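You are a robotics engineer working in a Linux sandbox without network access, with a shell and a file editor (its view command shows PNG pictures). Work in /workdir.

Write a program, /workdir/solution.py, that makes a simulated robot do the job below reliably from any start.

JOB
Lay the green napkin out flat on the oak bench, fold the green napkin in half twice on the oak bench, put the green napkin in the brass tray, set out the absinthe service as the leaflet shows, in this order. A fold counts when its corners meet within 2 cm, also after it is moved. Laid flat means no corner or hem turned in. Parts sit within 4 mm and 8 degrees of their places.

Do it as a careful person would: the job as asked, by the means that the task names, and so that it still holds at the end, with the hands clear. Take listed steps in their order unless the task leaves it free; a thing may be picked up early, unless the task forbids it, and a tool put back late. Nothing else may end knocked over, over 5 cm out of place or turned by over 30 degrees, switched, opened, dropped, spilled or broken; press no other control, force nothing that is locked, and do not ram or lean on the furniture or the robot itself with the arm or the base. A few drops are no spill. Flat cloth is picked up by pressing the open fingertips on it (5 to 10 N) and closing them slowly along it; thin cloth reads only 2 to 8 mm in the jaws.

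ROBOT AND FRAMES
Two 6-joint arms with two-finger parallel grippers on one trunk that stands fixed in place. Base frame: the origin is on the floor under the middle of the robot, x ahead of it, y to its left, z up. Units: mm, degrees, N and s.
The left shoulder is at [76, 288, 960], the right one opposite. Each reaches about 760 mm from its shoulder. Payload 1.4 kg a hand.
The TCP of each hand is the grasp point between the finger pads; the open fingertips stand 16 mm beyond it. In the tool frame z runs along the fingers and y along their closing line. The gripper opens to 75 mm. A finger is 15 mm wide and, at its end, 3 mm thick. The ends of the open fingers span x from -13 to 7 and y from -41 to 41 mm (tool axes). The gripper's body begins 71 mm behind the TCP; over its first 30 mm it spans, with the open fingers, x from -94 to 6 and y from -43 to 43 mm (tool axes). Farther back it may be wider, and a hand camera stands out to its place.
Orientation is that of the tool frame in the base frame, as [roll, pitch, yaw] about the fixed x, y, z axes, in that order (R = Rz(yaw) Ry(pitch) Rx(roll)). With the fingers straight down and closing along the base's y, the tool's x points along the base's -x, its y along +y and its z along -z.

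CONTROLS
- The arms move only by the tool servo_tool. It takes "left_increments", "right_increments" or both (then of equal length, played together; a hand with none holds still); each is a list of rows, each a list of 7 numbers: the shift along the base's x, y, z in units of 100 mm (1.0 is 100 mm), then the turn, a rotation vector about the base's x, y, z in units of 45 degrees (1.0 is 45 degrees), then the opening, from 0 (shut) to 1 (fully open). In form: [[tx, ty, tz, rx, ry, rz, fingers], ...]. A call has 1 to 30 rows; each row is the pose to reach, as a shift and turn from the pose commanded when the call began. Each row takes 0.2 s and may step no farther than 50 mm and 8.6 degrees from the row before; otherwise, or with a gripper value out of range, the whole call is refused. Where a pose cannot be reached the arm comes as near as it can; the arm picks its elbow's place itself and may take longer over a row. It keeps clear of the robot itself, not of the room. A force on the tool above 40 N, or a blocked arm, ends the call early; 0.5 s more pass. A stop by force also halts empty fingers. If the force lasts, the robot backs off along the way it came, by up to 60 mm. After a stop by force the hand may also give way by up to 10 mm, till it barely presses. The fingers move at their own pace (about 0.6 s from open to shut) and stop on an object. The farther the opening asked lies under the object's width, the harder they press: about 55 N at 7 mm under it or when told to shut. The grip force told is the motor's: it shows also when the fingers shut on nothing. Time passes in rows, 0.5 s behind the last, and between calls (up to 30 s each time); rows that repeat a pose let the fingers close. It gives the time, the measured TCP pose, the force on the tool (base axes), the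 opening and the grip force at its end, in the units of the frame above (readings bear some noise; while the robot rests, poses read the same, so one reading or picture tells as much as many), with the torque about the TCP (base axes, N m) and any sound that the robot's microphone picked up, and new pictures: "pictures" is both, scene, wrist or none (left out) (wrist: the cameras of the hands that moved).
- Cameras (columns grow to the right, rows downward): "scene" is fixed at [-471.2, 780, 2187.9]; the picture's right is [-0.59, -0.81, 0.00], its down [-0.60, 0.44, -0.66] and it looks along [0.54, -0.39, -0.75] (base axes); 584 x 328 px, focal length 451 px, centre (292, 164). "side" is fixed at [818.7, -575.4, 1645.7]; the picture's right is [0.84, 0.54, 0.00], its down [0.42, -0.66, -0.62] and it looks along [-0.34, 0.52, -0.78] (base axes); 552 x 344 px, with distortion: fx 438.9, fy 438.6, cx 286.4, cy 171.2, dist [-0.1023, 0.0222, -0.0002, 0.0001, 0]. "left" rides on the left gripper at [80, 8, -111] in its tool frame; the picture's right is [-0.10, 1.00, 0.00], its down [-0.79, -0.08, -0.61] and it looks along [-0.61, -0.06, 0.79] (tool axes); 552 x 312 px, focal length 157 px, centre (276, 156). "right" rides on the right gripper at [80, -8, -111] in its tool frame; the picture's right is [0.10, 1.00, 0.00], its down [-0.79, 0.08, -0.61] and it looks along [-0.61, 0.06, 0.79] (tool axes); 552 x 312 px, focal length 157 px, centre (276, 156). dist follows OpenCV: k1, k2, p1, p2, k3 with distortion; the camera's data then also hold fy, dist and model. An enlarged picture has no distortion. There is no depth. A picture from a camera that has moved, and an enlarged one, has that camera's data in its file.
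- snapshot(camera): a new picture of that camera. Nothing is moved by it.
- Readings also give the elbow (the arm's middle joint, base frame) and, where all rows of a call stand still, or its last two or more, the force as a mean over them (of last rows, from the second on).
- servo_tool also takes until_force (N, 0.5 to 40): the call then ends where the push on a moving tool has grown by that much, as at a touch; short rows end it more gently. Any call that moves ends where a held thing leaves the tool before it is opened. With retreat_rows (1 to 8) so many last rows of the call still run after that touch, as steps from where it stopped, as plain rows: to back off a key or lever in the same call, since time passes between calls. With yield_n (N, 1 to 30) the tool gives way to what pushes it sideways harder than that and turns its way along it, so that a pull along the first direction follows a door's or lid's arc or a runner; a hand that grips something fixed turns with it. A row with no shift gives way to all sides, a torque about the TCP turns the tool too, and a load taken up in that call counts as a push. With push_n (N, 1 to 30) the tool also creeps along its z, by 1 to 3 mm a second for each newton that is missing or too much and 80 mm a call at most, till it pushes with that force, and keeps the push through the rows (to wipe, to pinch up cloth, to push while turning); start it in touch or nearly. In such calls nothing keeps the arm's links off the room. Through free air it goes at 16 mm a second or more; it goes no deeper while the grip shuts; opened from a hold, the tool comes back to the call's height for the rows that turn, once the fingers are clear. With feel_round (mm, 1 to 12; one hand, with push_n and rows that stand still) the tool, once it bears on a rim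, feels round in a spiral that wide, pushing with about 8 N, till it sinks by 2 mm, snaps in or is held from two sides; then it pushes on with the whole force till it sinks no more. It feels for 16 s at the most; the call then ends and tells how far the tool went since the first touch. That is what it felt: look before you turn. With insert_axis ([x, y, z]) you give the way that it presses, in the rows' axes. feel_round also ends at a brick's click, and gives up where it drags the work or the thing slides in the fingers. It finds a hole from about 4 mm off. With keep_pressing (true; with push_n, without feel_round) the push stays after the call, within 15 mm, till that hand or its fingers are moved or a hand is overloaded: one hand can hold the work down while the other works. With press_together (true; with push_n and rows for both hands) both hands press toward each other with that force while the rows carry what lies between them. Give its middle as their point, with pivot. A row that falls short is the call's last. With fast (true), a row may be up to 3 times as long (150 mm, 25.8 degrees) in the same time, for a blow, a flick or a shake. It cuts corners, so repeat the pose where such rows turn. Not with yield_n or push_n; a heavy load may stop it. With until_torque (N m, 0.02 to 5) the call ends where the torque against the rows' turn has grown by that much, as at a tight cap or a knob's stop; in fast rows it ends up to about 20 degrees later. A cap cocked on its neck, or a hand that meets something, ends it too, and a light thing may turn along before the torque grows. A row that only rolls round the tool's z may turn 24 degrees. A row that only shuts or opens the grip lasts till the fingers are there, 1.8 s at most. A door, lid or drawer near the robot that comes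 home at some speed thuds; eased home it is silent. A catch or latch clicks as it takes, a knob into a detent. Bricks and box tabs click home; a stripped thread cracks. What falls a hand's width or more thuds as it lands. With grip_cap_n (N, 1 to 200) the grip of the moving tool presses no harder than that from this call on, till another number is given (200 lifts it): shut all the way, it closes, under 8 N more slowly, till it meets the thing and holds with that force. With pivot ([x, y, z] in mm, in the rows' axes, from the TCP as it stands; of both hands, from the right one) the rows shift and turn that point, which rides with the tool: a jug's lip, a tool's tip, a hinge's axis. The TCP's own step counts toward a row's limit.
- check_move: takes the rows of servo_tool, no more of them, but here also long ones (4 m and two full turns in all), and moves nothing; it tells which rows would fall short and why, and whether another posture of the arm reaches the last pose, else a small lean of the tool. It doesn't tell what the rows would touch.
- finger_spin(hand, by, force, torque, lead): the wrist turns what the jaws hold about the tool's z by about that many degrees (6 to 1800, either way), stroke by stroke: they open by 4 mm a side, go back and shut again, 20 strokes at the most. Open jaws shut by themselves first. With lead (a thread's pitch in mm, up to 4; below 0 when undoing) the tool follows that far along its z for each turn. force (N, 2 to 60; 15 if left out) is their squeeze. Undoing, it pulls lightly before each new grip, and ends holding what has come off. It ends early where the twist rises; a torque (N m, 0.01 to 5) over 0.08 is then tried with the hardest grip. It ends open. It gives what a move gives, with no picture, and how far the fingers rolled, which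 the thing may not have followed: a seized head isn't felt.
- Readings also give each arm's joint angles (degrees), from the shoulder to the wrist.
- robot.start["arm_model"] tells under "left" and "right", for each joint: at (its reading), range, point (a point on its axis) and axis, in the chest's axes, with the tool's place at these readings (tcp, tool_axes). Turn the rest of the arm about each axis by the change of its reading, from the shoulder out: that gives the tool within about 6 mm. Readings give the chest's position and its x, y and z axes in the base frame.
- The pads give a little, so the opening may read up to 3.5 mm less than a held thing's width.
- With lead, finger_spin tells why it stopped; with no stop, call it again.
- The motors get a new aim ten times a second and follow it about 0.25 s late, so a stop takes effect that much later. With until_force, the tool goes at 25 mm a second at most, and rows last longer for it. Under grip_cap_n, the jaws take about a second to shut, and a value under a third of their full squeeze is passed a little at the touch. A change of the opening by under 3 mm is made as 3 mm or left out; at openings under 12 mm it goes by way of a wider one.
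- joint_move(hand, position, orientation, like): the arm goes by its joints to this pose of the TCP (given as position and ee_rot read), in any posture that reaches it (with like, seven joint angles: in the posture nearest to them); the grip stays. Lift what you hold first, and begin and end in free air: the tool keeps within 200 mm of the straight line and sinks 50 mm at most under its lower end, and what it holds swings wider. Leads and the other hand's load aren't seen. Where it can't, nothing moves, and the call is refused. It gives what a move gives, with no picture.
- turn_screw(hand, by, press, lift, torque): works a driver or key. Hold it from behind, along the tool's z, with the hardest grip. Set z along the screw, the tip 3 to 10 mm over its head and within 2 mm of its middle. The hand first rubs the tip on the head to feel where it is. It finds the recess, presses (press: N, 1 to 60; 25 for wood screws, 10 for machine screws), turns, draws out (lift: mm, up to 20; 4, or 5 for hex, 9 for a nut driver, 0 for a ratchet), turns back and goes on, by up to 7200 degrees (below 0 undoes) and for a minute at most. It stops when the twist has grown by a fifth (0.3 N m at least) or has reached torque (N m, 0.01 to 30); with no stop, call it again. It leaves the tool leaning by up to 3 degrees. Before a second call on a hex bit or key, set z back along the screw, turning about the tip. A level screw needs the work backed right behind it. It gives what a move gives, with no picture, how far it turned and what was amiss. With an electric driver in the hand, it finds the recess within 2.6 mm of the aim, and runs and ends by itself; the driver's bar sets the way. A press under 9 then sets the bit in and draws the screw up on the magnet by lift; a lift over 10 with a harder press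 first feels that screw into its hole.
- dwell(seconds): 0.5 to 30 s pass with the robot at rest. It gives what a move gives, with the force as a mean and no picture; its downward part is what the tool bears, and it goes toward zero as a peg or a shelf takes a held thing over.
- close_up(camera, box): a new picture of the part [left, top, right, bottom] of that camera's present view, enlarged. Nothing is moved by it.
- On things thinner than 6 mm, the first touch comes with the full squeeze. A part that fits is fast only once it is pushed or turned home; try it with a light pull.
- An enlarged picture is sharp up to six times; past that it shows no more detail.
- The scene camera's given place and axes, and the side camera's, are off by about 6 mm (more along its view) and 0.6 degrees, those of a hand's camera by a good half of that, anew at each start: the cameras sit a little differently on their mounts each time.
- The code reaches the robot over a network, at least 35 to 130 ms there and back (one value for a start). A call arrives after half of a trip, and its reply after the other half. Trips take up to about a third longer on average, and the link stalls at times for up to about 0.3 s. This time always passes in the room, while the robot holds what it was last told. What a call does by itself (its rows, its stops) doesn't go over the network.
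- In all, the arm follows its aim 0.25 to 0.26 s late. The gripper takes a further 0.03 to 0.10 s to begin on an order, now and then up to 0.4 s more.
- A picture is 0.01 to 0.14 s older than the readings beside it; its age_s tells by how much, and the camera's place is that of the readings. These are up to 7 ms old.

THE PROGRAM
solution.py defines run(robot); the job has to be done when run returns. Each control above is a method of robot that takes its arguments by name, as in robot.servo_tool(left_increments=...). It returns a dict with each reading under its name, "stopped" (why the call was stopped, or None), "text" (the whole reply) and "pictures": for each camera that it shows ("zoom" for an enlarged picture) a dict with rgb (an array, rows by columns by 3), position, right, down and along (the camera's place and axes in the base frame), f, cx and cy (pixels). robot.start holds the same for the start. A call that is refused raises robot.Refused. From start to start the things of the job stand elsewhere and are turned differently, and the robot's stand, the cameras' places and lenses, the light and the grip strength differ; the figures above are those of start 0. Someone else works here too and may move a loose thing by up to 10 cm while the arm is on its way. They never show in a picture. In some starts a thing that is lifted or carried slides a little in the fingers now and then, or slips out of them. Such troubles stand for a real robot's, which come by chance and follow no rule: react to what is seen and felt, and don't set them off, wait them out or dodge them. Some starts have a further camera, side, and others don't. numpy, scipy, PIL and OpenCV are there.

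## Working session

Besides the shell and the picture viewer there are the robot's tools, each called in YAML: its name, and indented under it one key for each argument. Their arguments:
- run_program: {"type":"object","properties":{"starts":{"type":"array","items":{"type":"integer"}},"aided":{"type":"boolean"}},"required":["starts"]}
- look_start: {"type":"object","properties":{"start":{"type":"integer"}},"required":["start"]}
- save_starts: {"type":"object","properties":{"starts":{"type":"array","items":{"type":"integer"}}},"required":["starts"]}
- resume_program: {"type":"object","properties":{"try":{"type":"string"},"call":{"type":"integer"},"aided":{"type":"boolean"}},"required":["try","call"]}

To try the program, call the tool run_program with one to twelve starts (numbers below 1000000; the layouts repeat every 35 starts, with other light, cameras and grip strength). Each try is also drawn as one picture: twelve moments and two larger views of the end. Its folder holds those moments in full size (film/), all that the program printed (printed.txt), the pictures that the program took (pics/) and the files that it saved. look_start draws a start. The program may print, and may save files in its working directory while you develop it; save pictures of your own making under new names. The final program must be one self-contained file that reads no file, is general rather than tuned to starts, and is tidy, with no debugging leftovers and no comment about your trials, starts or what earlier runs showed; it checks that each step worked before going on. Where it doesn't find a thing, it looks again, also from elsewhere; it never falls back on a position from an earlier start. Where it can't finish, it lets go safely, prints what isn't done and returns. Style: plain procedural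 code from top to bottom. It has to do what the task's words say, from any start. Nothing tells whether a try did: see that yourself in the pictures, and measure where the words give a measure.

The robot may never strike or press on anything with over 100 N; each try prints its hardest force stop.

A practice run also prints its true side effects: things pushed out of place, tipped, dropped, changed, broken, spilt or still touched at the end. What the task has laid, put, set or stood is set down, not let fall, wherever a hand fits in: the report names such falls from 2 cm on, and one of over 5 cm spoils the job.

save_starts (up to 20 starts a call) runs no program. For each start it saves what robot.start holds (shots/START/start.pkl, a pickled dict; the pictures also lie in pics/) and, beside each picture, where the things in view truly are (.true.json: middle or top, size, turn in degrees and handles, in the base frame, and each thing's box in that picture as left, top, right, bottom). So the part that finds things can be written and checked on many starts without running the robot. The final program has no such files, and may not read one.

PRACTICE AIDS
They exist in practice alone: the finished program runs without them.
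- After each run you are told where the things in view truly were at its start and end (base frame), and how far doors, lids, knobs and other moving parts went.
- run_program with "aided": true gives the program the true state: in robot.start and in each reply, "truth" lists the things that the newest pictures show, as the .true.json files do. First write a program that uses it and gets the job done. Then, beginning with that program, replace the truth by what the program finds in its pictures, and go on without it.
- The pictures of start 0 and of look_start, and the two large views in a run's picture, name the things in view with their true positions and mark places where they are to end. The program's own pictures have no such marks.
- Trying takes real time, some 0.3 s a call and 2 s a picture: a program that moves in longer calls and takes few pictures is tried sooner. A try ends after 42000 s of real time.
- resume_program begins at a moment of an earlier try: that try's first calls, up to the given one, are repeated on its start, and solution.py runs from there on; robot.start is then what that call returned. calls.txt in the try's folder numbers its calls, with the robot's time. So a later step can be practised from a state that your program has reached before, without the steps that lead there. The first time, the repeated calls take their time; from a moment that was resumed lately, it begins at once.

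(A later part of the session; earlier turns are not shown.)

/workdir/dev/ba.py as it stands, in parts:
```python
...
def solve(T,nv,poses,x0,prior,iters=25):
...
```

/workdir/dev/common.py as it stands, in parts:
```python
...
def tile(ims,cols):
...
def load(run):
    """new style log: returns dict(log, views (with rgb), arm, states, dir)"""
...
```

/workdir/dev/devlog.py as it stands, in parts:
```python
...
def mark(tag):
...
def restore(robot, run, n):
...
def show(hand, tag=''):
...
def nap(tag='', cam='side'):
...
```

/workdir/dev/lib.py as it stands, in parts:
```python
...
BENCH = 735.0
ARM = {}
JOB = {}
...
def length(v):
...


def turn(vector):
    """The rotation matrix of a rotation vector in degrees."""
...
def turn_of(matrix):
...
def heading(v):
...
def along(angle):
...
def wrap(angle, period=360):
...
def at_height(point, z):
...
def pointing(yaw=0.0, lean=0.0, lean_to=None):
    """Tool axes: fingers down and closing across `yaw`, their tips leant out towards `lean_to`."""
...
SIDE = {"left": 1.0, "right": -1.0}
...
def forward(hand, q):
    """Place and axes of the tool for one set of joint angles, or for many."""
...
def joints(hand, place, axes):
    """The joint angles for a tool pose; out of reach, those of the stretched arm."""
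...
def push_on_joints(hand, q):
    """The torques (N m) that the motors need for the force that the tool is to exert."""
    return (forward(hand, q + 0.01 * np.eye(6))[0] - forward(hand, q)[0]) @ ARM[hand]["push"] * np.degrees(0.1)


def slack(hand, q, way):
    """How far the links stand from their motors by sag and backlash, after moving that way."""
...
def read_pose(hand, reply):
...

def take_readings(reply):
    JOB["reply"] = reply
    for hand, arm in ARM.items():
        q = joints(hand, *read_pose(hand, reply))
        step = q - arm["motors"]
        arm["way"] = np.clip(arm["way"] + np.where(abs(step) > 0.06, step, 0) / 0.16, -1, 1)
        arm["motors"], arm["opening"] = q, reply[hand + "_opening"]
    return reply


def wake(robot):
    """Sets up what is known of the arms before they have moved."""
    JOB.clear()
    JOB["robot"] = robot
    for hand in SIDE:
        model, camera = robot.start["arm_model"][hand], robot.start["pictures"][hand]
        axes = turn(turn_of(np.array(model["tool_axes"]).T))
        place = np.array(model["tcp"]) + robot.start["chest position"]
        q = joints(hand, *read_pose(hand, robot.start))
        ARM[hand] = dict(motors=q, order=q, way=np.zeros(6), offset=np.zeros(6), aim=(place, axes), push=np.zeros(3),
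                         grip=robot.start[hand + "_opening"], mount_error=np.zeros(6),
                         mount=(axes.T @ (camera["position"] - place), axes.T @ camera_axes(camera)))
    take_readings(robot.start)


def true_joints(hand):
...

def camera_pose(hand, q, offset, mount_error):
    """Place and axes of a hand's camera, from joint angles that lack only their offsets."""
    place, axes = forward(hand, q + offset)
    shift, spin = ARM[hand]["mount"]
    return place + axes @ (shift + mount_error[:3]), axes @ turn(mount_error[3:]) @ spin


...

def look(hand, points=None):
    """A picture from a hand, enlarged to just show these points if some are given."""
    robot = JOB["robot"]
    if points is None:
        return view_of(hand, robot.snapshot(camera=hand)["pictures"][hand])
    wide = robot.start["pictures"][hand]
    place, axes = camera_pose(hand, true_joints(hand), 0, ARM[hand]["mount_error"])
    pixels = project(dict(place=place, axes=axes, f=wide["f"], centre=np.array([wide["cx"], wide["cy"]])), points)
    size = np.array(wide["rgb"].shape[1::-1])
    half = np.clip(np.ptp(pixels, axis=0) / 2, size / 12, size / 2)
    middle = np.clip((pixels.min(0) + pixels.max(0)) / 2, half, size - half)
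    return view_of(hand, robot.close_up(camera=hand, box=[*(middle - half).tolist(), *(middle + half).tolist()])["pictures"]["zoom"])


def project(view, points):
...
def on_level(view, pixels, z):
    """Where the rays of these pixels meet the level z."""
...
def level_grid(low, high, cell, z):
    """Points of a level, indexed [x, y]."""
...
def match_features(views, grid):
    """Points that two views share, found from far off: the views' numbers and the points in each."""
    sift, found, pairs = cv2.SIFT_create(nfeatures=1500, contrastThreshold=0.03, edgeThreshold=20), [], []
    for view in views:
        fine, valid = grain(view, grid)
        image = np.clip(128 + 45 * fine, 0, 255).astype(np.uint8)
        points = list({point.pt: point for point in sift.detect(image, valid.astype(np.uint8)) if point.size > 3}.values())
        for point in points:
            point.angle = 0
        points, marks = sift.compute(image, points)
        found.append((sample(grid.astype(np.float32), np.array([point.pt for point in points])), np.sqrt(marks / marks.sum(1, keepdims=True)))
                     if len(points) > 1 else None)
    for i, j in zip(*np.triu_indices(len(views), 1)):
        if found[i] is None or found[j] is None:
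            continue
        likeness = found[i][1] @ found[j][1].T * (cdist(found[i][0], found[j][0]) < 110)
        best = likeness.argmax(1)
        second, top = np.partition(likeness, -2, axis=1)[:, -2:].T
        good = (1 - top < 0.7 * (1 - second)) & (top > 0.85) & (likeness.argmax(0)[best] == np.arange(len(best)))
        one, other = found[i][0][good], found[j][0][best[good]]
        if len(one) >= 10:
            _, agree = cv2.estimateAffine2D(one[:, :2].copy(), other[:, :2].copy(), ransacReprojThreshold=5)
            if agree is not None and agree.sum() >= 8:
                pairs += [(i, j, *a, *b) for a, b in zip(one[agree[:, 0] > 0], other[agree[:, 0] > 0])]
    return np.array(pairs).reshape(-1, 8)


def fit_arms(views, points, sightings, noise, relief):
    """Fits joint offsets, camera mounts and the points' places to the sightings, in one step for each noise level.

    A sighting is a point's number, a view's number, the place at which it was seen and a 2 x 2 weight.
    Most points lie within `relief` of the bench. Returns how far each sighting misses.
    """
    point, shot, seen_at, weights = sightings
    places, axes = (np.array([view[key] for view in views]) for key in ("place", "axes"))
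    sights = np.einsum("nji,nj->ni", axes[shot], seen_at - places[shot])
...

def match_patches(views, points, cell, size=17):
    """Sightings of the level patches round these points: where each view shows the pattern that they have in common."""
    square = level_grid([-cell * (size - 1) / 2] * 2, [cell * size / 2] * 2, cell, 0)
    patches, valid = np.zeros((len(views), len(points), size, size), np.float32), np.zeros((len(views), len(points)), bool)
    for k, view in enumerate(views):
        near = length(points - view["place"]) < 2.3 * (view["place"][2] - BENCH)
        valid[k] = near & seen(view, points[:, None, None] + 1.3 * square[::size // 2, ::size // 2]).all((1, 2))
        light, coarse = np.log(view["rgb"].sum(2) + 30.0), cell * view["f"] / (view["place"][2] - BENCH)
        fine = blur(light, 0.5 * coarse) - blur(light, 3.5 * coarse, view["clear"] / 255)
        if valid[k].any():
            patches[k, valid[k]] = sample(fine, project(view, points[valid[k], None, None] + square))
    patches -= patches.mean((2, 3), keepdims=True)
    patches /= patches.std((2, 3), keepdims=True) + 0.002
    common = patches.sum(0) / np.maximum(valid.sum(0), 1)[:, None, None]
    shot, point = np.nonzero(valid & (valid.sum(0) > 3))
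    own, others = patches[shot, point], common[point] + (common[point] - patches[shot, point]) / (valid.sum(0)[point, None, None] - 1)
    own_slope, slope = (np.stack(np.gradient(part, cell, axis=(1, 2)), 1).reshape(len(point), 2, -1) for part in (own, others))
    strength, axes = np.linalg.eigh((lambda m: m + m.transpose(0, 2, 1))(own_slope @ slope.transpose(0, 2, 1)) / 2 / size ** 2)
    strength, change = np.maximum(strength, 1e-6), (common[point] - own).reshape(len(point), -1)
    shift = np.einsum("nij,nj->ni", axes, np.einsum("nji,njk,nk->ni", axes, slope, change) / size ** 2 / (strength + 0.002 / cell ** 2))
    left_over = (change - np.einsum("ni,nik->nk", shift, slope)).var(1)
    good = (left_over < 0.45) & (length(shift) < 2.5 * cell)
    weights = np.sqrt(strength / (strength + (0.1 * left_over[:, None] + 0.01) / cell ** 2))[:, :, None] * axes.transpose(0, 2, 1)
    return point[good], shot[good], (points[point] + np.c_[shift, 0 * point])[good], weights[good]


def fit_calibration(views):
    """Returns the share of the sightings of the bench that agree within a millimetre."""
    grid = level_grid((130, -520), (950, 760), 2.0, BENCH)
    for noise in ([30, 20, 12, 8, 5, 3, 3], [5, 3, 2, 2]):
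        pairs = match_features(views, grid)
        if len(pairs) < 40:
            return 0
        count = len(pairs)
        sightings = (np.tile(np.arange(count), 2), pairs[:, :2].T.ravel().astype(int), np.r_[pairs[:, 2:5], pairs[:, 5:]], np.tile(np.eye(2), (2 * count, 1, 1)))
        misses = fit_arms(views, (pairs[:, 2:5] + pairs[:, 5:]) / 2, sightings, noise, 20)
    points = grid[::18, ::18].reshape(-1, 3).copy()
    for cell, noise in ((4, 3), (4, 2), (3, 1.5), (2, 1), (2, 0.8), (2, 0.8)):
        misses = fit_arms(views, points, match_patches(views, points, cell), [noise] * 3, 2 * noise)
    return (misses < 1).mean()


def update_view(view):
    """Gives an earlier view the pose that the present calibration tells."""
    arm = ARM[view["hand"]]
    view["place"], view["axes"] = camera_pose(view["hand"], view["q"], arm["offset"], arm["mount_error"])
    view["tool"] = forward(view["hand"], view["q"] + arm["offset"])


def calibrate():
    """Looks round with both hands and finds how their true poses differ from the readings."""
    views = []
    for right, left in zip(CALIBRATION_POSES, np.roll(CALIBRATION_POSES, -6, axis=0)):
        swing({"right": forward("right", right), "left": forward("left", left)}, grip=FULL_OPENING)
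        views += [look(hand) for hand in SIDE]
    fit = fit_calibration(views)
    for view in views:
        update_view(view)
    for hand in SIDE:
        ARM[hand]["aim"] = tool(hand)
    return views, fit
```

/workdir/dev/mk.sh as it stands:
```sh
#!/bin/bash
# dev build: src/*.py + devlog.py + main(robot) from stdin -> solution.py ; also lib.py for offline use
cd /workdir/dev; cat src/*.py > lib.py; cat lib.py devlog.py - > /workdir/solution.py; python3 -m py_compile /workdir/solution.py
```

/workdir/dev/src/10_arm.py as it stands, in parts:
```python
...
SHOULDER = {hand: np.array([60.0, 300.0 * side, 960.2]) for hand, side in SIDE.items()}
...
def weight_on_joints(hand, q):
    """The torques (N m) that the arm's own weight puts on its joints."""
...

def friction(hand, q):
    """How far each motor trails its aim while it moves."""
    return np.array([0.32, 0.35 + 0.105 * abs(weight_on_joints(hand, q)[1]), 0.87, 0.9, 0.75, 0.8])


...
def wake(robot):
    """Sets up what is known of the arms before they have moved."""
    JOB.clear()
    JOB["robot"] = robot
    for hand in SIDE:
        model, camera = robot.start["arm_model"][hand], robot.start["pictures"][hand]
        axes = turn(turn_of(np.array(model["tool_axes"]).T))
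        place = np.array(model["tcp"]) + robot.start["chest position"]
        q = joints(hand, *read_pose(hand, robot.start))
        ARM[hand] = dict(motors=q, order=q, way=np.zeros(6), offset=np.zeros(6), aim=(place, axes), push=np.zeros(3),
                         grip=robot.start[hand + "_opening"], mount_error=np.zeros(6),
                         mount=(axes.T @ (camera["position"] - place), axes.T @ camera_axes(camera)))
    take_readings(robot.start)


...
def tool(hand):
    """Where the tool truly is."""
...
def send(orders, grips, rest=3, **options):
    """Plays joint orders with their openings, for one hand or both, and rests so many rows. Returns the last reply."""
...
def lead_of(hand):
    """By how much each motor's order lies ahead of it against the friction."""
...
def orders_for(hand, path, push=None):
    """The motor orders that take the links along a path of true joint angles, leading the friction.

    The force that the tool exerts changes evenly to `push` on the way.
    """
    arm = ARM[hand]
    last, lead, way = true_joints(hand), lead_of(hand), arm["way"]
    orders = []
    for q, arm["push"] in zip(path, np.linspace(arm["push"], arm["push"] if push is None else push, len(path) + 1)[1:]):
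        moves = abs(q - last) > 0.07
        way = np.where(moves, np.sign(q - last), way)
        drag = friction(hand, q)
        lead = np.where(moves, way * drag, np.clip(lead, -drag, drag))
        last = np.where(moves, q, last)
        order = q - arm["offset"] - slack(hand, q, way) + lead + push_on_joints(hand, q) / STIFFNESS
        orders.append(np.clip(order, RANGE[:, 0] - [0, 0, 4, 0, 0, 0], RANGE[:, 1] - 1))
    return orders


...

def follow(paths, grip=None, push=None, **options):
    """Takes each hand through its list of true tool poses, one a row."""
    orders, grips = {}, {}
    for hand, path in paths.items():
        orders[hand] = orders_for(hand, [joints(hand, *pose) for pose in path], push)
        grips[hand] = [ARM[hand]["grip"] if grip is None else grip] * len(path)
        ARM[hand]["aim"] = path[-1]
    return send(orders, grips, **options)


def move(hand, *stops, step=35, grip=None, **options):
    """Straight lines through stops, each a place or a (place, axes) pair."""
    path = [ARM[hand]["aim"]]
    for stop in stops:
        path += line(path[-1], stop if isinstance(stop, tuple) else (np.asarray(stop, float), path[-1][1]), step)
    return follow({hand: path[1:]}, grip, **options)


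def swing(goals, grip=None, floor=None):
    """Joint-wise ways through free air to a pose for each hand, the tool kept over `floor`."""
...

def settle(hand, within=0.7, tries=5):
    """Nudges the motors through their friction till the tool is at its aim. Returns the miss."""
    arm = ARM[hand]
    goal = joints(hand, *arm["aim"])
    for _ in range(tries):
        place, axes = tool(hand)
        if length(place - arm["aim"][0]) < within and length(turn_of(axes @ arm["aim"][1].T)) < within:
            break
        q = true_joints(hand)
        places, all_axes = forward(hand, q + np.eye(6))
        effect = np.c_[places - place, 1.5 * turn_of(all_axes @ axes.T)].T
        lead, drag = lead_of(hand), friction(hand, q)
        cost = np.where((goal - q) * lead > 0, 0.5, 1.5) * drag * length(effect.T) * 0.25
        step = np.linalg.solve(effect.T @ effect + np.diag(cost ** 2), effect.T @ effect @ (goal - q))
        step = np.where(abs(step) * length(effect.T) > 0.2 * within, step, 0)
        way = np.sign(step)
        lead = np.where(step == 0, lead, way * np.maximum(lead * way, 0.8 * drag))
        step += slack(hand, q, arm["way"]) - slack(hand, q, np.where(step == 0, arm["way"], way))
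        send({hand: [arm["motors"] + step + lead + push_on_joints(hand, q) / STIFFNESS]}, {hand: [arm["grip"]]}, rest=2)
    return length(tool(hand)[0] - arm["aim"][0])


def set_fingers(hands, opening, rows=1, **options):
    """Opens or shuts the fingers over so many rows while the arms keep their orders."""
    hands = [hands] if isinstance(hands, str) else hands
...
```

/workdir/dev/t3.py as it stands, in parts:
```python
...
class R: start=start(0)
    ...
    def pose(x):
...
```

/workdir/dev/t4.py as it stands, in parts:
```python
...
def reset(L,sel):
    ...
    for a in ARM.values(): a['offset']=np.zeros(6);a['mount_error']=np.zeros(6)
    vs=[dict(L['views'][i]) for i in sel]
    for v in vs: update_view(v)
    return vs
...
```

```bash
cd /workdir/dev; python3 - <<'E'
s=open('src/20_cam.py').read()
a=s.index('def fit_arms');b=s.index('def match_patches')
s=s[:a]+'''def pose_equations(views, points, sightings, noise, relief):
    """The normal equations for small shifts and turns of the views, and how the points follow their solution.

    A sighting is a point's number, a view's number, the place at which it was seen and a 2 x 2 weight.
    Most points lie within `relief` of the bench.
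    """
    point, shot, seen_at, weights = sightings
    place = np.array([view["place"] for view in views])[shot]

    def misses(change):
        ray, start = (seen_at - place) @ turn(change[3:]).T, place + change[:3]
        return np.einsum("nij,nj->ni", weights, (start + ray / ray[:, 2:] * (points[point, 2:] - start[:, 2:]) - points[point])[:, :2])

    miss, share = misses(np.zeros(6)), min(0.6, 60 / len(point) ** 0.5)
    trust = share * noise / (noise ** 2 + (miss ** 2).sum(1))[:, None, None]
    by_view = np.stack([(misses(change) - miss) / 0.01 for change in 0.01 * np.eye(6)] + [miss], 2) * trust
    slant = (seen_at - place)[:, :2] / (seen_at - place)[:, 2:]
    by_point = weights @ np.concatenate([np.tile(-np.eye(2), (len(point), 1, 1)), slant[:, :, None]], 2) * trust
    own, mixed = np.tile(1e-6 * np.eye(3), (len(points), 1, 1)), by_point.transpose(0, 2, 1) @ by_view
    np.add.at(own, point, by_point.transpose(0, 2, 1) @ by_point)
    shared, normal = np.zeros((len(points), 3, 6 * len(views) + 1)), np.zeros((6 * len(views) + 1,) * 2)
    for k in range(len(views)):
        columns, mine = np.r_[6 * k:6 * k + 6, -1], shot == k
        normal[np.ix_(columns, columns)] += np.einsum("nij,nik->jk", by_view[mine], by_view[mine])
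        shared[np.ix_(point[mine], range(3), columns)] += mixed[mine]
    height = points[:, 2] - BENCH
    pull = (share * relief / (relief ** 2 + height ** 2)) ** 2
    own[:, 2, 2] += pull
    shared[:, 2, -1] += pull * height
    following = np.linalg.inv(own) @ shared
    return (normal - shared.reshape(-1, len(normal)).T @ following.reshape(-1, len(normal)))[:-1], following, length(miss)


def fit_arms(views, points, sight, noise, relief):
    """One step of fitting joint offsets, camera mounts and the points to the sightings. Returns their misses."""
    normal, following, misses = pose_equations(views, points, sight, noise, relief)
    effect = np.zeros((6 * len(views), 24 + 6 * len(views)))
    for k, view in enumerate(views):
        arm, first = ARM[view["hand"]], 12 * list(SIDE).index(view["hand"])
        places, axes = camera_pose(view["hand"], view["q"] + view["play"] + arm["offset"] + 0.01 * np.eye(12, 6),
                                   arm["mount_error"] + 0.01 * np.eye(12, 6, -6))
        slope = np.c_[places - view["place"], turn_of(axes @ view["axes"].T)].T / 0.01
        effect[6 * k:6 * k + 6, np.r_[first:first + 12, 24 + 6 * k:30 + 6 * k]] = np.c_[slope, slope[:, :6]]
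    x = np.concatenate([np.r_[ARM[hand]["offset"], ARM[hand]["mount_error"]] for hand in SIDE] + [view["play"] for view in views])
    spread = np.r_[np.tile([1.0] * 3 + [2.0] * 3 + [3.0] * 3 + [0.25] * 3, 2), [0.05] * 6 * len(views)]
    step = -np.linalg.solve(effect.T @ normal[:, :-1] @ effect + np.diag(spread ** -2), effect.T @ normal[:, -1] + x / spread ** 2)
    points -= np.clip(following @ np.r_[effect @ step, 1], -4 * noise, 4 * noise)
    parts = (x + step).reshape(-1, 6)
    for k, hand in enumerate(SIDE):
        ARM[hand]["offset"], ARM[hand]["mount_error"] = parts[2 * k:2 * k + 2]
    for view, view["play"] in zip(views, parts[4:]):
        update_view(view)
    return misses


'''+s[b:]
a=s.index('def fit_calibration');b=s.index('def calibrate')
s=s[:a]+'''def fit_calibration(views):
    """Returns the share of the sightings of the bench that agree within a millimetre."""
    grid = level_grid((130, -520), (950, 760), 2.0, BENCH)
    for noises in ([30, 20, 12, 8, 5, 3, 3], [5, 3, 2]):
        pairs = match_features(views, grid)
        pairs = pairs[::1 + len(pairs) // 3000]
        if len(pairs) < 40:
            return 0
        points, shots = (pairs[:, 2:5] + pairs[:, 5:]) / 2, pairs[:, :2].T.ravel().astype(int)
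        pixels = np.array([project(views[k], point) for k, point in zip(shots, np.r_[pairs[:, 2:5], pairs[:, 5:]])])
        for noise in noises:
            seen_at = np.zeros((len(shots), 3))
            for k, view in enumerate(views):
                seen_at[shots == k] = on_level(view, pixels[shots == k], BENCH)
            fit_arms(views, points, (np.tile(np.arange(len(pairs)), 2), shots, seen_at, np.tile(np.eye(2), (len(shots), 1, 1))), noise, 20)
    points = grid[::15, ::15].reshape(-1, 3).copy()
    for cell in (4, 4, 3, 3, 2, 2, 2, 1.5, 1.5, 1.5):
        misses = fit_arms(views, points, match_patches(views, points, cell), cell / 3, cell / 2)
    return (misses < 1).mean()


def update_view(view):
    """Gives a view the pose that the present calibration tells."""
    arm = ARM[view["hand"]]
    q = view["q"] + view["play"] + arm["offset"]
    view["tool"], (view["place"], view["axes"]) = forward(view["hand"], q), camera_pose(view["hand"], q, arm["mount_error"])
    return view


'''+s[b:]
a=s.index('def camera_pose');b=s.index('def look')
s=s[:a]+'''def camera_pose(hand, q, mount_error):
    place, axes = forward(hand, q)
    shift, spin = ARM[hand]["mount"]
    return place + (axes @ (shift + mount_error[..., :3])[..., None])[..., 0], axes @ turn(mount_error[..., 3:]) @ spin


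def view_of(hand, picture):
    """A picture of a hand's camera, taken at rest, with its true pose."""
    arm = ARM[hand]
    return update_view(dict(hand=hand, q=true_joints(hand) - arm["offset"], play=np.zeros(6), rgb=picture["rgb"], f=picture["f"],
                            opening=arm["opening"], centre=np.array([picture["cx"], picture["cy"]]) - 0.5))


'''+s[b:]
s=s.replace('camera_pose(hand, true_joints(hand), 0, ARM','camera_pose(hand, true_joints(hand), ARM')
s=s.replace("    for view in views:\n        update_view(view)\n    for hand in SIDE:","    for hand in SIDE:")
open('src/20_cam.py','w').write(s)
s=open('src/10_arm.py').read()
s=s.replace("960.2","960.0")
s=s.replace('''def take_readings(reply):
    JOB["reply"] = reply
    for hand, arm in ARM.items():
        q = joints(hand, *read_pose(hand, reply))
''','''def slopes(hand, q):
    """The tool's shift and turn for a degree of each joint."""
    (place, axes), (places, all_axes) = forward(hand, q), forward(hand, q + 0.01 * np.eye(6))
    return np.c_[places - place, turn_of(all_axes @ axes.T)].T / 0.01


def read_joints(hand, reply):
    """The motors' angles, from their own readings and the reading of the tool's pose together."""
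    q = np.delete(reply[hand + "_joint angles"], 2)
    (place, axes), (read_place, read_axes) = forward(hand, q), read_pose(hand, reply)
    noise = np.array([0.12] * 3 + [0.04] * 3)
    table = slopes(hand, q) / noise[:, None]
    return q + np.linalg.solve(table.T @ table + np.eye(6) / 0.035 ** 2, table.T @ (np.r_[read_place - place, turn_of(read_axes @ axes.T)] / noise))


def take_readings(reply):
    JOB["reply"] = reply
    for hand, arm in ARM.items():
        q = read_joints(hand, reply)
''')
s=s.replace('''(forward(hand, q + 0.01 * np.eye(6))[0] - forward(hand, q)[0]) @ ARM[hand]["push"] * np.degrees(0.1)''','''ARM[hand]["push"] @ slopes(hand, q)[:3] * np.degrees(0.001)''')
s=s.replace("q = joints(hand, *read_pose(hand, robot.start))","q = read_joints(hand, robot.start)")
open('src/10_arm.py','w').write(s)
E
cat src/*.py > lib.py; sed -i "s/    vs=\[dict(L\['views'\]\[i\]) for i in sel\]/    vs=[dict(L['views'][i],play=np.zeros(6)) for i in sel]/" t4.py
cat > t8.py <<'E'
from t4 import *
for n in (39,48):
    L=load(f'012_start{n}');t=time.time();vs=reset(L,range(24));r=fit_calibration(vs);print(n,round(r,2),round(time.time()-t))
    new={h:a['offset'] for h,a in ARM.items()}
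    for a in ARM.values(): print(np.r_[a['offset'],a['mount_error']])
    print(np.std([v['play'] for v in vs],0));o=[]
    for i,(k,(tag,arm,job)) in enumerate(list(L['states'].items())[1:]):
        h='right' if i<3 else 'left';ARM.update(arm);q=arm[h]['motors']+slack(h,arm[h]['motors'],arm[h]['way'])
        p,A=forward(h,q+new[h]);o.append((p+np.array([[-9,0,16],[4.6,0,16]])@A.T)[:,2].min()-735)
    print(np.array(o))
E
python3 t8.py
```

```text
39 0.87 24
[ 0.25 -0.56  0.01 -1.22  1.04  1.83  1.23 -0.67 -3.06 -0.05  0.31 -0.02]
[-0.24 -0.32  0.04 -1.12 -0.75  1.66  0.07 -4.88 -0.51  0.06  0.05  0.1 ]
[0.03 0.02 0.03 0.03 0.04 0.03]
[ 0.5   0.15 -0.1   1.63  0.84  2.15]
48 0.93 22
[-0.56  0.08 -0.5   1.18 -0.1   2.15  0.07 -3.49  0.19 -0.04 -0.07  0.02]
[-0.01 -0.21 -0.32 -0.07 -1.69 -2.2   1.   -4.53 -0.55  0.38  0.    0.03]
[0.04 0.03 0.03 0.03 0.06 0.03]
[ 8.34  1.94 -0.64  3.29  2.55  1.21]
```

```bash
cd /workdir/dev; python3 - <<'E'
s=open('src/10_arm.py').read()
s=s.replace('''def friction(hand, q):
    """How far each motor trails its aim while it moves."""
    return np.array([0.32, 0.35 + 0.105 * abs(weight_on_joints(hand, q)[1]), 0.87, 0.9, 0.75, 0.8])
''','''def friction(hand, q):
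    """How far each motor trails its order while it moves."""
    return ARM[hand]["friction"] * [0.4, 0.35 + 0.11 * abs(weight_on_joints(hand, q)[1]), 1.05, 0.85, 0.75, 0.75]
''')
s=s.replace("push=np.zeros(3),\n","push=np.zeros(3), friction=np.ones(6),\n")
a=s.index('def follow(');b=s.index('def move(')
s=s[:a]+'''def drive(paths, grip=None, push=None, free=True, **options):
    """Takes each hand through its true joint angles, one set a row, easing into the last.

    A move that ends in free air tells how much friction the joints have.
    """
    starts = {hand: true_joints(hand) for hand in paths}
    paths = {hand: np.array([starts[hand], *path]) for hand, path in paths.items()}
    paths = {hand: [*path[1:-1], *(path[-1] - np.outer([0.45, 0.15, 0], path[-1] - path[-2]))] for hand, path in paths.items()}
    reply = send({hand: orders_for(hand, path, push) for hand, path in paths.items()},
                 {hand: [ARM[hand]["grip"] if grip is None else grip] * len(path) for hand, path in paths.items()}, **options)
    for hand, path in paths.items():
        arm, end = ARM[hand], np.array([starts[hand], *path])[-9:]
        way = np.sign(end[-1] - end[0])
        steady = (abs(end[-1] - end[0]) > 0.7) & (np.diff(end, axis=0) * way > -0.02).all(0)
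        if free and not reply["stopped"]:
            share = np.clip(lead_of(hand) * way / friction(hand, path[-1]), 0.6, 1.5)
            arm["friction"] = np.clip(arm["friction"] * np.where(steady, share, 1) ** 0.4, 0.5, 1.9)
    return reply


def follow(paths, grip=None, **options):
    """Takes each hand through its list of true tool poses, one a row."""
    for hand, path in paths.items():
        ARM[hand]["aim"] = path[-1]
    return drive({hand: [joints(hand, *pose) for pose in path] for hand, path in paths.items()}, grip, **options)


'''+s[b:]
a=s.index('def settle(');b=s.index('def set_fingers')
s=s[:a]+'''def settle(hand, within=1.0, tries=4):
    """Brings the joints that stuck short of the aim up to it anew, from above. Returns the miss."""
    goal = joints(hand, *ARM[hand]["aim"])
    for _ in range(tries):
        q = true_joints(hand)
        effect = slopes(hand, q) * (goal - q) * np.array([1, 1, 1, 1.2, 1.2, 1.2])[:, None]
        if length(effect.sum(1)) < within:
            break
        stuck = length(effect.T) > min(0.45 * within, 0.9 * length(effect.T).max())
        end = np.where(stuck, goal, q)
        back = end - stuck * np.where([0, 1, 1, 1, 0, 0], [0, 1, 1, -1, 0, 0], np.sign(goal - q))
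        drive({hand: [back, back, back, (back + end) / 2, end]})
    return length(tool(hand)[0] - ARM[hand]["aim"][0])


'''+s[b:]
s=s.replace("        steady = (abs(end[-1] - end[0]) > 0.7) & (np.diff(end, axis=0) * way > -0.02).all(0)\n","        steady = abs(end[-1] - end[0]) > 0.7\n")
s=s.replace('np.array([starts[hand], *path])[-9:]','np.array([starts[hand], *path])[-5:]')
open('src/10_arm.py','w').write(s)
E
./mk.sh <<'E'
def main(robot):
    wake(robot)
    rng=np.random.default_rng(0);R=[]
    for k in range(10):
        G={}
        for h in SIDE:
            r=rng.uniform(220,520);yaw=rng.uniform(-20,20);p=at_height(SHOULDER[h]+r*along(yaw),930)
            G[h]=(p,pointing(yaw+rng.uniform(-40,40),np.clip((r-380)/6,0,30),yaw))
        swing(G)
        for h in SIDE:
            e=lambda:(tool(h)[0]-ARM[h]['aim'][0])
            a=e();n=robot.n;settle(h);b=e();n=robot.n-n
            move(h,G[h][0]-25*Z,step=8);c=e()
            print(h[0],round(length((G[h][0]-SHOULDER[h])[:2])),round(ARM[h]['motors'][2]),a.round(1),n,b.round(1),c.round(1));R.append([length(a),length(b),length(c[:2]),abs(c[2])])
    print(np.mean(R,0),[a['friction'] for a in ARM.values()])
E
```

```text
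(no output)
```

run_program:
  starts: [39]

```text
start 39: the program ran to its end; ended at 216 s after 80 calls; force stops 0; side effects: none; picture: runs/014_start39/film.png
truly, at the start (base frame, mm): green napkin middle [499.0, 54.0, 758.0], its own corners [[436.0, 65.0, 736.0], [488.0, -54.0, 736.0], [492.0, 59.0, 806.0], [510.0, 176.0, 736.0]], 18% lying open; oak bench top [587.0, 170.0, 735.0], turned -90.0 degrees; linen tray top [387.0, 324.0, 739.0], turned -74.0 degrees; walnut serving plank middle [527.0, -312.0, 766.0], turned -90.0 degrees; reservoir glass middle [422.0, -111.0, 761.0], turned -13.0 degrees; small carafe middle [427.0, -301.0, 800.0], turned -90.0 degrees; absinthe miniature middle [431.0, -404.0, 784.0], turned 134.0 degrees; dripper bowl middle [303.0, -232.0, 756.0], turned 150.0 degrees; absinthe sugar cube middle [374.0, -320.0, 752.0], turned -172.0 degrees; carafe stopper middle [266.0, -353.0, 759.0], turned -127.0 degrees; stirrer middle [382.0, -423.0, 803.0], turned -90.0 degrees; brass tray middle [387.0, 324.0, 746.0], turned -74.0 degrees; absinthe board middle [412.0, -311.0, 753.0], turned -90.0 degrees
truly, at the end (base frame, mm): green napkin middle [499.0, 54.0, 758.0], its own corners [[436.0, 65.0, 736.0], [488.0, -54.0, 736.0], [492.0, 59.0, 806.0], [510.0, 176.0, 736.0]], 18% lying open; oak bench top [587.0, 170.0, 735.0], turned -90.0 degrees; linen tray top [387.0, 324.0, 739.0], turned -74.0 degrees; walnut serving plank middle [527.0, -312.0, 766.0], turned -90.0 degrees; reservoir glass middle [422.0, -111.0, 761.0], turned -13.0 degrees; small carafe middle [427.0, -301.0, 800.0], turned -90.0 degrees; absinthe miniature middle [431.0, -404.0, 784.0], turned 134.0 degrees; dripper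 bowl middle [303.0, -232.0, 756.0], turned 150.0 degrees; absinthe sugar cube middle [374.0, -320.0, 752.0], turned -172.0 degrees; carafe stopper middle [266.0, -353.0, 759.0], turned -127.0 degrees; stirrer middle [382.0, -423.0, 803.0], turned -90.0 degrees; brass tray middle [387.0, 324.0, 746.0], turned -74.0 degrees; absinthe board middle [412.0, -311.0, 753.0], turned -90.0 degrees; small wooden bin middle [743.0, -387.0, 772.0], turned -84.0 degrees
l 411 74 [-1.  -0.3 -2.4] 4 [-0.8  0.5 -1.2] [-0.7 -0.7  0.3]
r 225 121 [-1.1  1.9 -1.4] 4 [-0.2  0.5  0.2] [-0.4  0.3 -1.4]
l 402 72 [-0.6 -0.3  0.4] 0 [-0.6 -0.3  0.4] [-1.  -0.3 -0.1]
r 501 63 [-3.8  0.1 -1.5] 4 [-1.5 -0.5 -1.4] [0.4 0.5 1.5]
l 477 63 [ 1.  -1.7  0.7] 2 [-0.1  0.4  0.6] [-1.3  0.3  0.5]
r 273 108 [ 0.6 -0.  -0.3] 0 [ 0.6 -0.  -0.3] [-1.  -0.  -0.7]
l 310 101 [-0.8  0.8 -1.5] 2 [ 0.5 -0.4  0.5] [-0.8 -0.1  0.2]
r 257 112 [-1.8 -0.4 -2.5] 2 [-0.5  0.4 -0. ] [0.6 0.1 0.2]
l 405 75 [-1.6  0.4 -2.3] 1 [ 0.6  0.5 -0.3] [-0.   1.  -0.3]
r 514 56 [-4.7 -2.1 -5.7] 4 [1.3 0.1 0.6] [0.8 0.1 0.2]
l 427 71 [-0.7  0.1 -0.8] 4 [ 0.3 -0.1  0.7] [-0.1 -1.2  0.5]
r 436 67 [-2.8 -0.2 -5.8] 4 [ 0.6  0.9 -0.5] [ 1.2 -0.7  0.3]
l 366 82 [-1.5 -2.3 -4.8] 1 [ 0.  -0.5  0.2] [ 1.7  0.9 -0.1]
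r 327 93 [-0.5 -0.9 -2.3] 4 [ 1.4  0.4 -0.7] [0.4 0.  1. ]
l 398 72 [-3.1 -0.4 -1.4] 1 [ 0.1 -0.1 -0.1] [ 0.1  0.  -1.8]
r 487 61 [-1.8 -0.  -0.9] 1 [-0.4  0.2 -0.8] [-0.5  0.2 -2.3]
l 245 115 [-2.1  1.5 -2.2] 1 [-0.7 -0.1 -0.4] [ 0.5 -0.4  0.9]
r 292 105 [-0.8 -0.1 -3.2] 3 [ 0.5  0.  -0.5] [-0.1 -0.2  1.1]
l 321 95 [-2.1 -2.1 -1. ] 4 [-0.7  0.4 -1.1] [-0.5 -0.1  0.9]
r 459 67 [-2.2  0.3 -2.9] 4 [-0.6 -1.2 -0.6] [1.3 0.5 2.1]
[3.15 0.97 0.85 0.82] [array([1.34, 0.83, 0.58, 0.65, 1.02, 0.96]), array([0.88, 0.85, 0.61, 0.83, 1.3 , 1.13])]
```

```bash
cd /workdir/dev; python3 - <<'E'
s=open('src/10_arm.py').read()
s=s.replace('''def friction(hand, q):
    """How far each motor trails its order while it moves."""
    return ARM[hand]["friction"] * [0.4, 0.35 + 0.11 * abs(weight_on_joints(hand, q)[1]), 1.05, 0.85, 0.75, 0.75]
''','''def friction(hand, q):
    """How far each motor's order has to lead it, to move it backward and to move it forward."""
    usual = np.array([0.42, 0.35 + 0.11 * abs(weight_on_joints(hand, q)[1]), 0.95, 0.8, 0.8, 0.75])
    return ARM[hand]["friction"] * [-usual, usual]
''')
s=s.replace("friction=np.ones(6)","friction=np.ones((2, 6))")
s=s.replace('''        drag = friction(hand, q)
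        lead = np.where(moves, way * drag, np.clip(lead, -drag, drag))
''','''        lead = np.clip(np.where(moves, 9 * way, lead), *friction(hand, q))
''')
a=s.index("        arm, end = ARM[hand], np.array([starts");b=s.index("    return reply\n\n\ndef follow")
s=s[:a]+'''        travel = path[-1] - [starts[hand], *path][-5:][0]
        if free and not reply["stopped"]:
            share = np.where([travel < -0.7, travel > 0.7], np.clip(lead_of(hand) / friction(hand, path[-1]), 0.6, 1.5), 1)
            ARM[hand]["friction"] = np.clip(ARM[hand]["friction"] * share ** 0.4, 0.45, 1.9)
'''+s[b:]
open('src/10_arm.py','w').write(s)
E
cat > src/30_cloth.py <<'E'


# ---------------------------------------------------------------- cloth

def reaching(hand, place, yaw, elbow=55):
    """Downward tool axes closing across `yaw` or its opposite, leant out just enough to keep the elbow bent."""
    out = heading(place - SHOULDER[hand])
    for lean in range(0, 61, 3):
        axes = pointing(out + wrap(yaw - out, 180), lean, out)
        if joints(hand, place, axes)[2] > elbow + max(0, 20 - lean) / 2:
            break
    return axes


def touching(place, axes, opening):
    """The tool's place at which its fingertips, their middle over `place`, meet the bench."""
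    tips = np.array([[x, y, 16] for x in (-9, 5) for y in (-opening / 2, opening / 2)]) @ axes.T
    return at_height(place - tips.mean(0), BENCH - tips[:, 2].min())


def pinch(hand, place, axes, width=30, force=7):
    down = touching(place, axes, width)
    swing({hand: (down + 90 * Z, axes)}, grip=width)
    move(hand, down + 15 * Z)
    settle(hand, 2)
    move(hand, down + Z, step=5, free=False)
    move(hand, down, push=-force * Z, free=False)
    show(hand, 'pressed')
    set_fingers(hand, 0, rows=10)
    show(hand, 'shut')
    move(hand, down + 2 * Z, push=0 * Z, free=False)
E
./mk.sh <<'E'
def main(robot):
    wake(robot)
    views,fit=calibrate();print(fit)
    park={h:(np.array([300,330*SIDE[h],950.]),pointing(0,0)) for h in SIDE}
    swing(park)
    mark('cal')
    c=nap()
    h='right'
    swing({h:(np.array([440,20,900.]),pointing(40,-5))})
    box=np.array([[x,y,735] for x in (400,600) for y in (-30,250)])
    look(h,box)
    p=c[1]+[-12,18,0]
    A=reaching(h,p,45)
    pinch(h,p,A);look(h,p+np.array([[40,40,0],[-40,-40,0],[40,-40,0],[-40,40,0]]))
    mark('pinched')
    move(h,tool(h)[0]+40*Z);nap();show(h);look(h)
    move(h,np.array([420,-20,930]));nap();show(h)
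    mark('lifted')
E
```

```text
(no output)
```

run_program:
  starts: [0]
  aided: true

```text
start 0: the program ran to its end; ended at 114 s after 55 calls; force stops 0; side effects: none; picture: runs/015_start0/film.png
truly, at the start (base frame, mm): green napkin middle [499.0, 104.0, 758.0], its own corners [[436.0, 115.0, 736.0], [488.0, -4.0, 736.0], [492.0, 109.0, 806.0], [510.0, 226.0, 736.0]], 18% lying open; oak bench top [587.0, 220.0, 735.0], turned -90.0 degrees; linen tray top [439.0, 413.0, 739.0], turned -93.0 degrees; walnut serving plank middle [515.0, -259.0, 766.0], turned -91.0 degrees; reservoir glass middle [247.0, -173.0, 789.0], turned 176.0 degrees; small carafe middle [411.0, -188.0, 800.0], turned -63.0 degrees; absinthe miniature middle [394.0, -285.0, 784.0], turned -148.0 degrees; dripper bowl middle [282.0, -248.0, 756.0], turned -173.0 degrees; absinthe sugar cube middle [304.0, -149.0, 752.0], turned -151.0 degrees; carafe stopper middle [294.0, -391.0, 759.0], turned 71.0 degrees; stirrer middle [369.0, -371.0, 803.0], turned -91.0 degrees; absinthe board middle [401.0, -258.0, 753.0], turned -91.0 degrees; brass tray middle [439.0, 413.0, 746.0], turned -93.0 degrees
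truly, at the end (base frame, mm): green napkin middle [502.0, 103.0, 755.0], its own corners [[433.0, 111.0, 736.0], [500.0, -7.0, 736.0], [515.0, 168.0, 779.0], [510.0, 226.0, 736.0]], 20% lying open; oak bench top [587.0, 220.0, 735.0], turned -90.0 degrees; linen tray top [439.0, 413.0, 739.0], turned -93.0 degrees; walnut serving plank middle [515.0, -259.0, 766.0], turned -91.0 degrees; reservoir glass middle [247.0, -173.0, 789.0], turned 176.0 degrees; small carafe middle [411.0, -188.0, 800.0], turned -63.0 degrees; absinthe miniature middle [394.0, -285.0, 784.0], turned -148.0 degrees; dripper bowl middle [282.0, -248.0, 756.0], turned -173.0 degrees; absinthe sugar cube middle [304.0, -149.0, 752.0], turned -151.0 degrees; carafe stopper middle [294.0, -391.0, 759.0], turned 71.0 degrees; stirrer middle [369.0, -371.0, 803.0], turned -91.0 degrees; brass tray middle [439.0, 413.0, 746.0], turned -93.0 degrees; absinthe board middle [401.0, -258.0, 753.0], turned -91.0 degrees
0.912116906839862
== mark cal call 37 t=82.6
 #38 [[436, 115, 736], [488, -4, 736], [492, 109, 806], [510, 226, 736]] 0.18 806.0
pressed #47 t=104.3 right p=[468.6   8.4 753.8] miss=[-2.1 -1.3  1.5] r=0.6 F=[0.4, -0.4, 10.1] open=30.1 gf=0.0
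shut #48 t=107.5 right p=[463.7  14.2 753. ] miss=[-7.   4.6  0.6] r=2.1 F=[-1.4, -1.7, 11.7] open=0.0 gf=37.6
== mark pinched call 50 t=109.5
 #52 [[433, 111, 736], [500, -7, 736], [515, 168, 779], [510, 226, 736]] 0.2 796.0
 #52 t=111.5 right p=[472.   10.1 796.7] miss=[1.4 0.2 1. ] r=0.4 F=[1.0, -0.2, -1.1] open=0.0 gf=37.4
 #55 [[433, 111, 736], [500, -7, 736], [515, 168, 779], [510, 226, 736]] 0.2 796.0
 #55 t=114.2 right p=[421.7 -19.3 931.1] miss=[1.7 0.7 1.1] r=0.3 F=[-0.3, 0.4, -0.4] open=0.0 gf=37.4
== mark lifted call 55 t=114.2
```

```bash
cd /workdir/dev; python3 sheet.py 015 3 1 25:
```

```text
5
```

View /workdir/view/z.png

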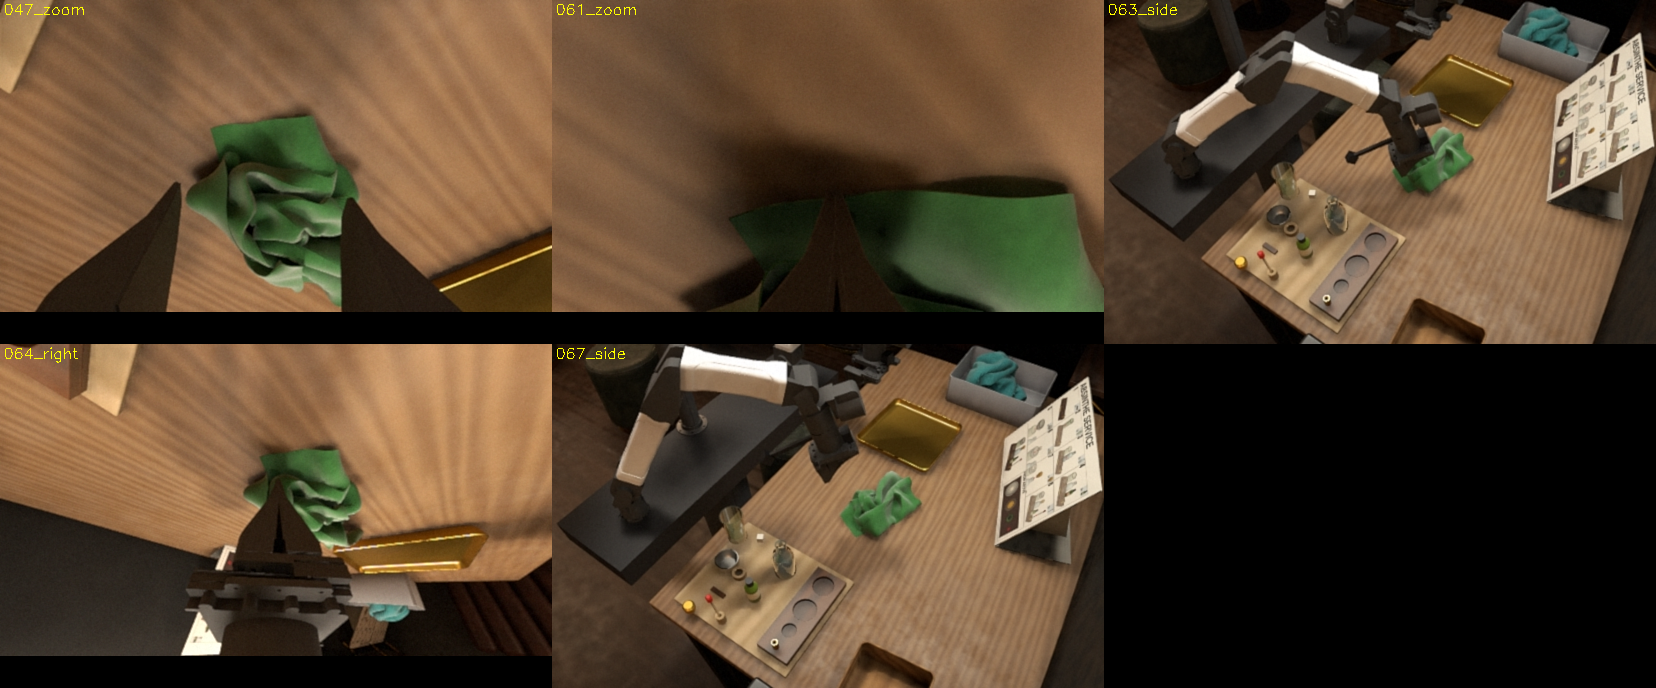

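```bash
cd /workdir/dev; ./mk.sh <<'E'
def main(robot):
    restore(robot,'015_start0',37)
    h='right'
    p=np.array([483,24,735.])
    A=reaching(h,p,57)
    pinch(h,p,A);look(h,p+np.array([[40,40,0],[-40,-40,0],[40,-40,0],[-40,40,0]]))
    mark('pinched')
    move(h,tool(h)[0]+40*Z);nap();show(h);look(h)
    move(h,np.array([420,-20,930]));nap();show(h)
    mark('lifted')
E
```

```text
(no output)
```

resume_program:
  try: "015_start0"
  call: 37
  aided: true

```text
start 0: the program crashed; ended at 98 s after 6 calls; force stops 0; side effects: guest napkin is still touched; picture: runs/016_start0/film.png
truly, at the start (base frame, mm): green napkin middle [499.0, 104.0, 758.0], its own corners [[436.0, 115.0, 736.0], [488.0, -4.0, 736.0], [492.0, 109.0, 806.0], [510.0, 226.0, 736.0]], 18% lying open; oak bench top [587.0, 220.0, 735.0], turned -90.0 degrees; linen tray top [439.0, 413.0, 739.0], turned -93.0 degrees; walnut serving plank middle [515.0, -259.0, 766.0], turned -91.0 degrees; reservoir glass middle [247.0, -173.0, 789.0], turned 176.0 degrees; small carafe middle [411.0, -188.0, 800.0], turned -63.0 degrees; absinthe miniature middle [394.0, -285.0, 784.0], turned -148.0 degrees; dripper bowl middle [282.0, -248.0, 756.0], turned -173.0 degrees; absinthe sugar cube middle [304.0, -149.0, 752.0], turned -151.0 degrees; carafe stopper middle [294.0, -391.0, 759.0], turned 71.0 degrees; stirrer middle [369.0, -371.0, 803.0], turned -91.0 degrees; absinthe board middle [401.0, -258.0, 753.0], turned -91.0 degrees; brass tray middle [439.0, 413.0, 746.0], turned -93.0 degrees
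truly, at the end (base frame, mm): green napkin middle [504.0, 105.0, 754.0], its own corners [[434.0, 113.0, 736.0], [505.0, -5.0, 736.0], [540.0, 192.0, 744.0], [510.0, 226.0, 736.0]], 20% lying open; oak bench top [587.0, 220.0, 735.0], turned -90.0 degrees; linen tray top [439.0, 413.0, 739.0], turned -93.0 degrees; walnut serving plank middle [515.0, -259.0, 766.0], turned -91.0 degrees; reservoir glass middle [247.0, -173.0, 789.0], turned 176.0 degrees; small carafe middle [411.0, -188.0, 800.0], turned -63.0 degrees; absinthe miniature middle [394.0, -285.0, 784.0], turned -148.0 degrees; dripper bowl middle [282.0, -248.0, 756.0], turned -173.0 degrees; absinthe sugar cube middle [304.0, -149.0, 752.0], turned -151.0 degrees; carafe stopper middle [294.0, -391.0, 759.0], turned 71.0 degrees; stirrer middle [369.0, -371.0, 803.0], turned -91.0 degrees; brass tray middle [439.0, 413.0, 746.0], turned -93.0 degrees; absinthe board middle [401.0, -258.0, 753.0], turned -91.0 degrees; small wooden bin middle [753.0, -331.0, 772.0], turned -85.0 degrees
pressed #41 t=92.7 right p=[477.   19.6 755.9] miss=[-1.   0.2  2.7] r=0.3 F=[-3.1, -2.5, 9.5] open=30.1 gf=0.0
shut #42 t=96.1 right p=[473.5  23.  754.4] miss=[-4.5  3.7  1.1] r=1.5 F=[-3.1, -2.1, 9.6] open=0.4 gf=32.6
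Traceback (most recent call last):
  File "solution.py", line 668, in run
    main(robot)
    ~~~~^^^^^^^
  File "solution.py", line 676, in main
    pinch(h,p,A);look(h,p+np.array([[40,40,0],[-40,-40,0],[40,-40,0],[-40,40,0]]))
                 ~~~~^^^^^^^^^^^^^^^^^^^^^^^^^^^^^^^^^^^^^^^^^^^^^^^^^^^^^^^^^^^^^
  File "solution.py", line 354, in look
    wide = robot.start["pictures"][hand]
           ~~~~~~~~~~~~~~~~~~~~~~~^^^^^^
KeyError: 'right'
```

```bash
cd /workdir/dev; ls ../runs | tail -1; ls ../runs/016*/pics | grep png; python3 sheet.py 016 2 1 -4:
```

```text
016_start0ls: cannot access '../runs/016*/pics': No such file or directory
Traceback (most recent call last):
  File "/workdir/dev/sheet.py", line 18, in <module>
    save('z',tile(ims,cols));print(len(ims))
             ~~~~^^^^^^^^^^
  File "/workdir/dev/common.py", line 12, in tile
    h=max(i.shape[0] for i in ims);w=max(i.shape[1] for i in ims)
ValueError: max() iterable argument is empty
```

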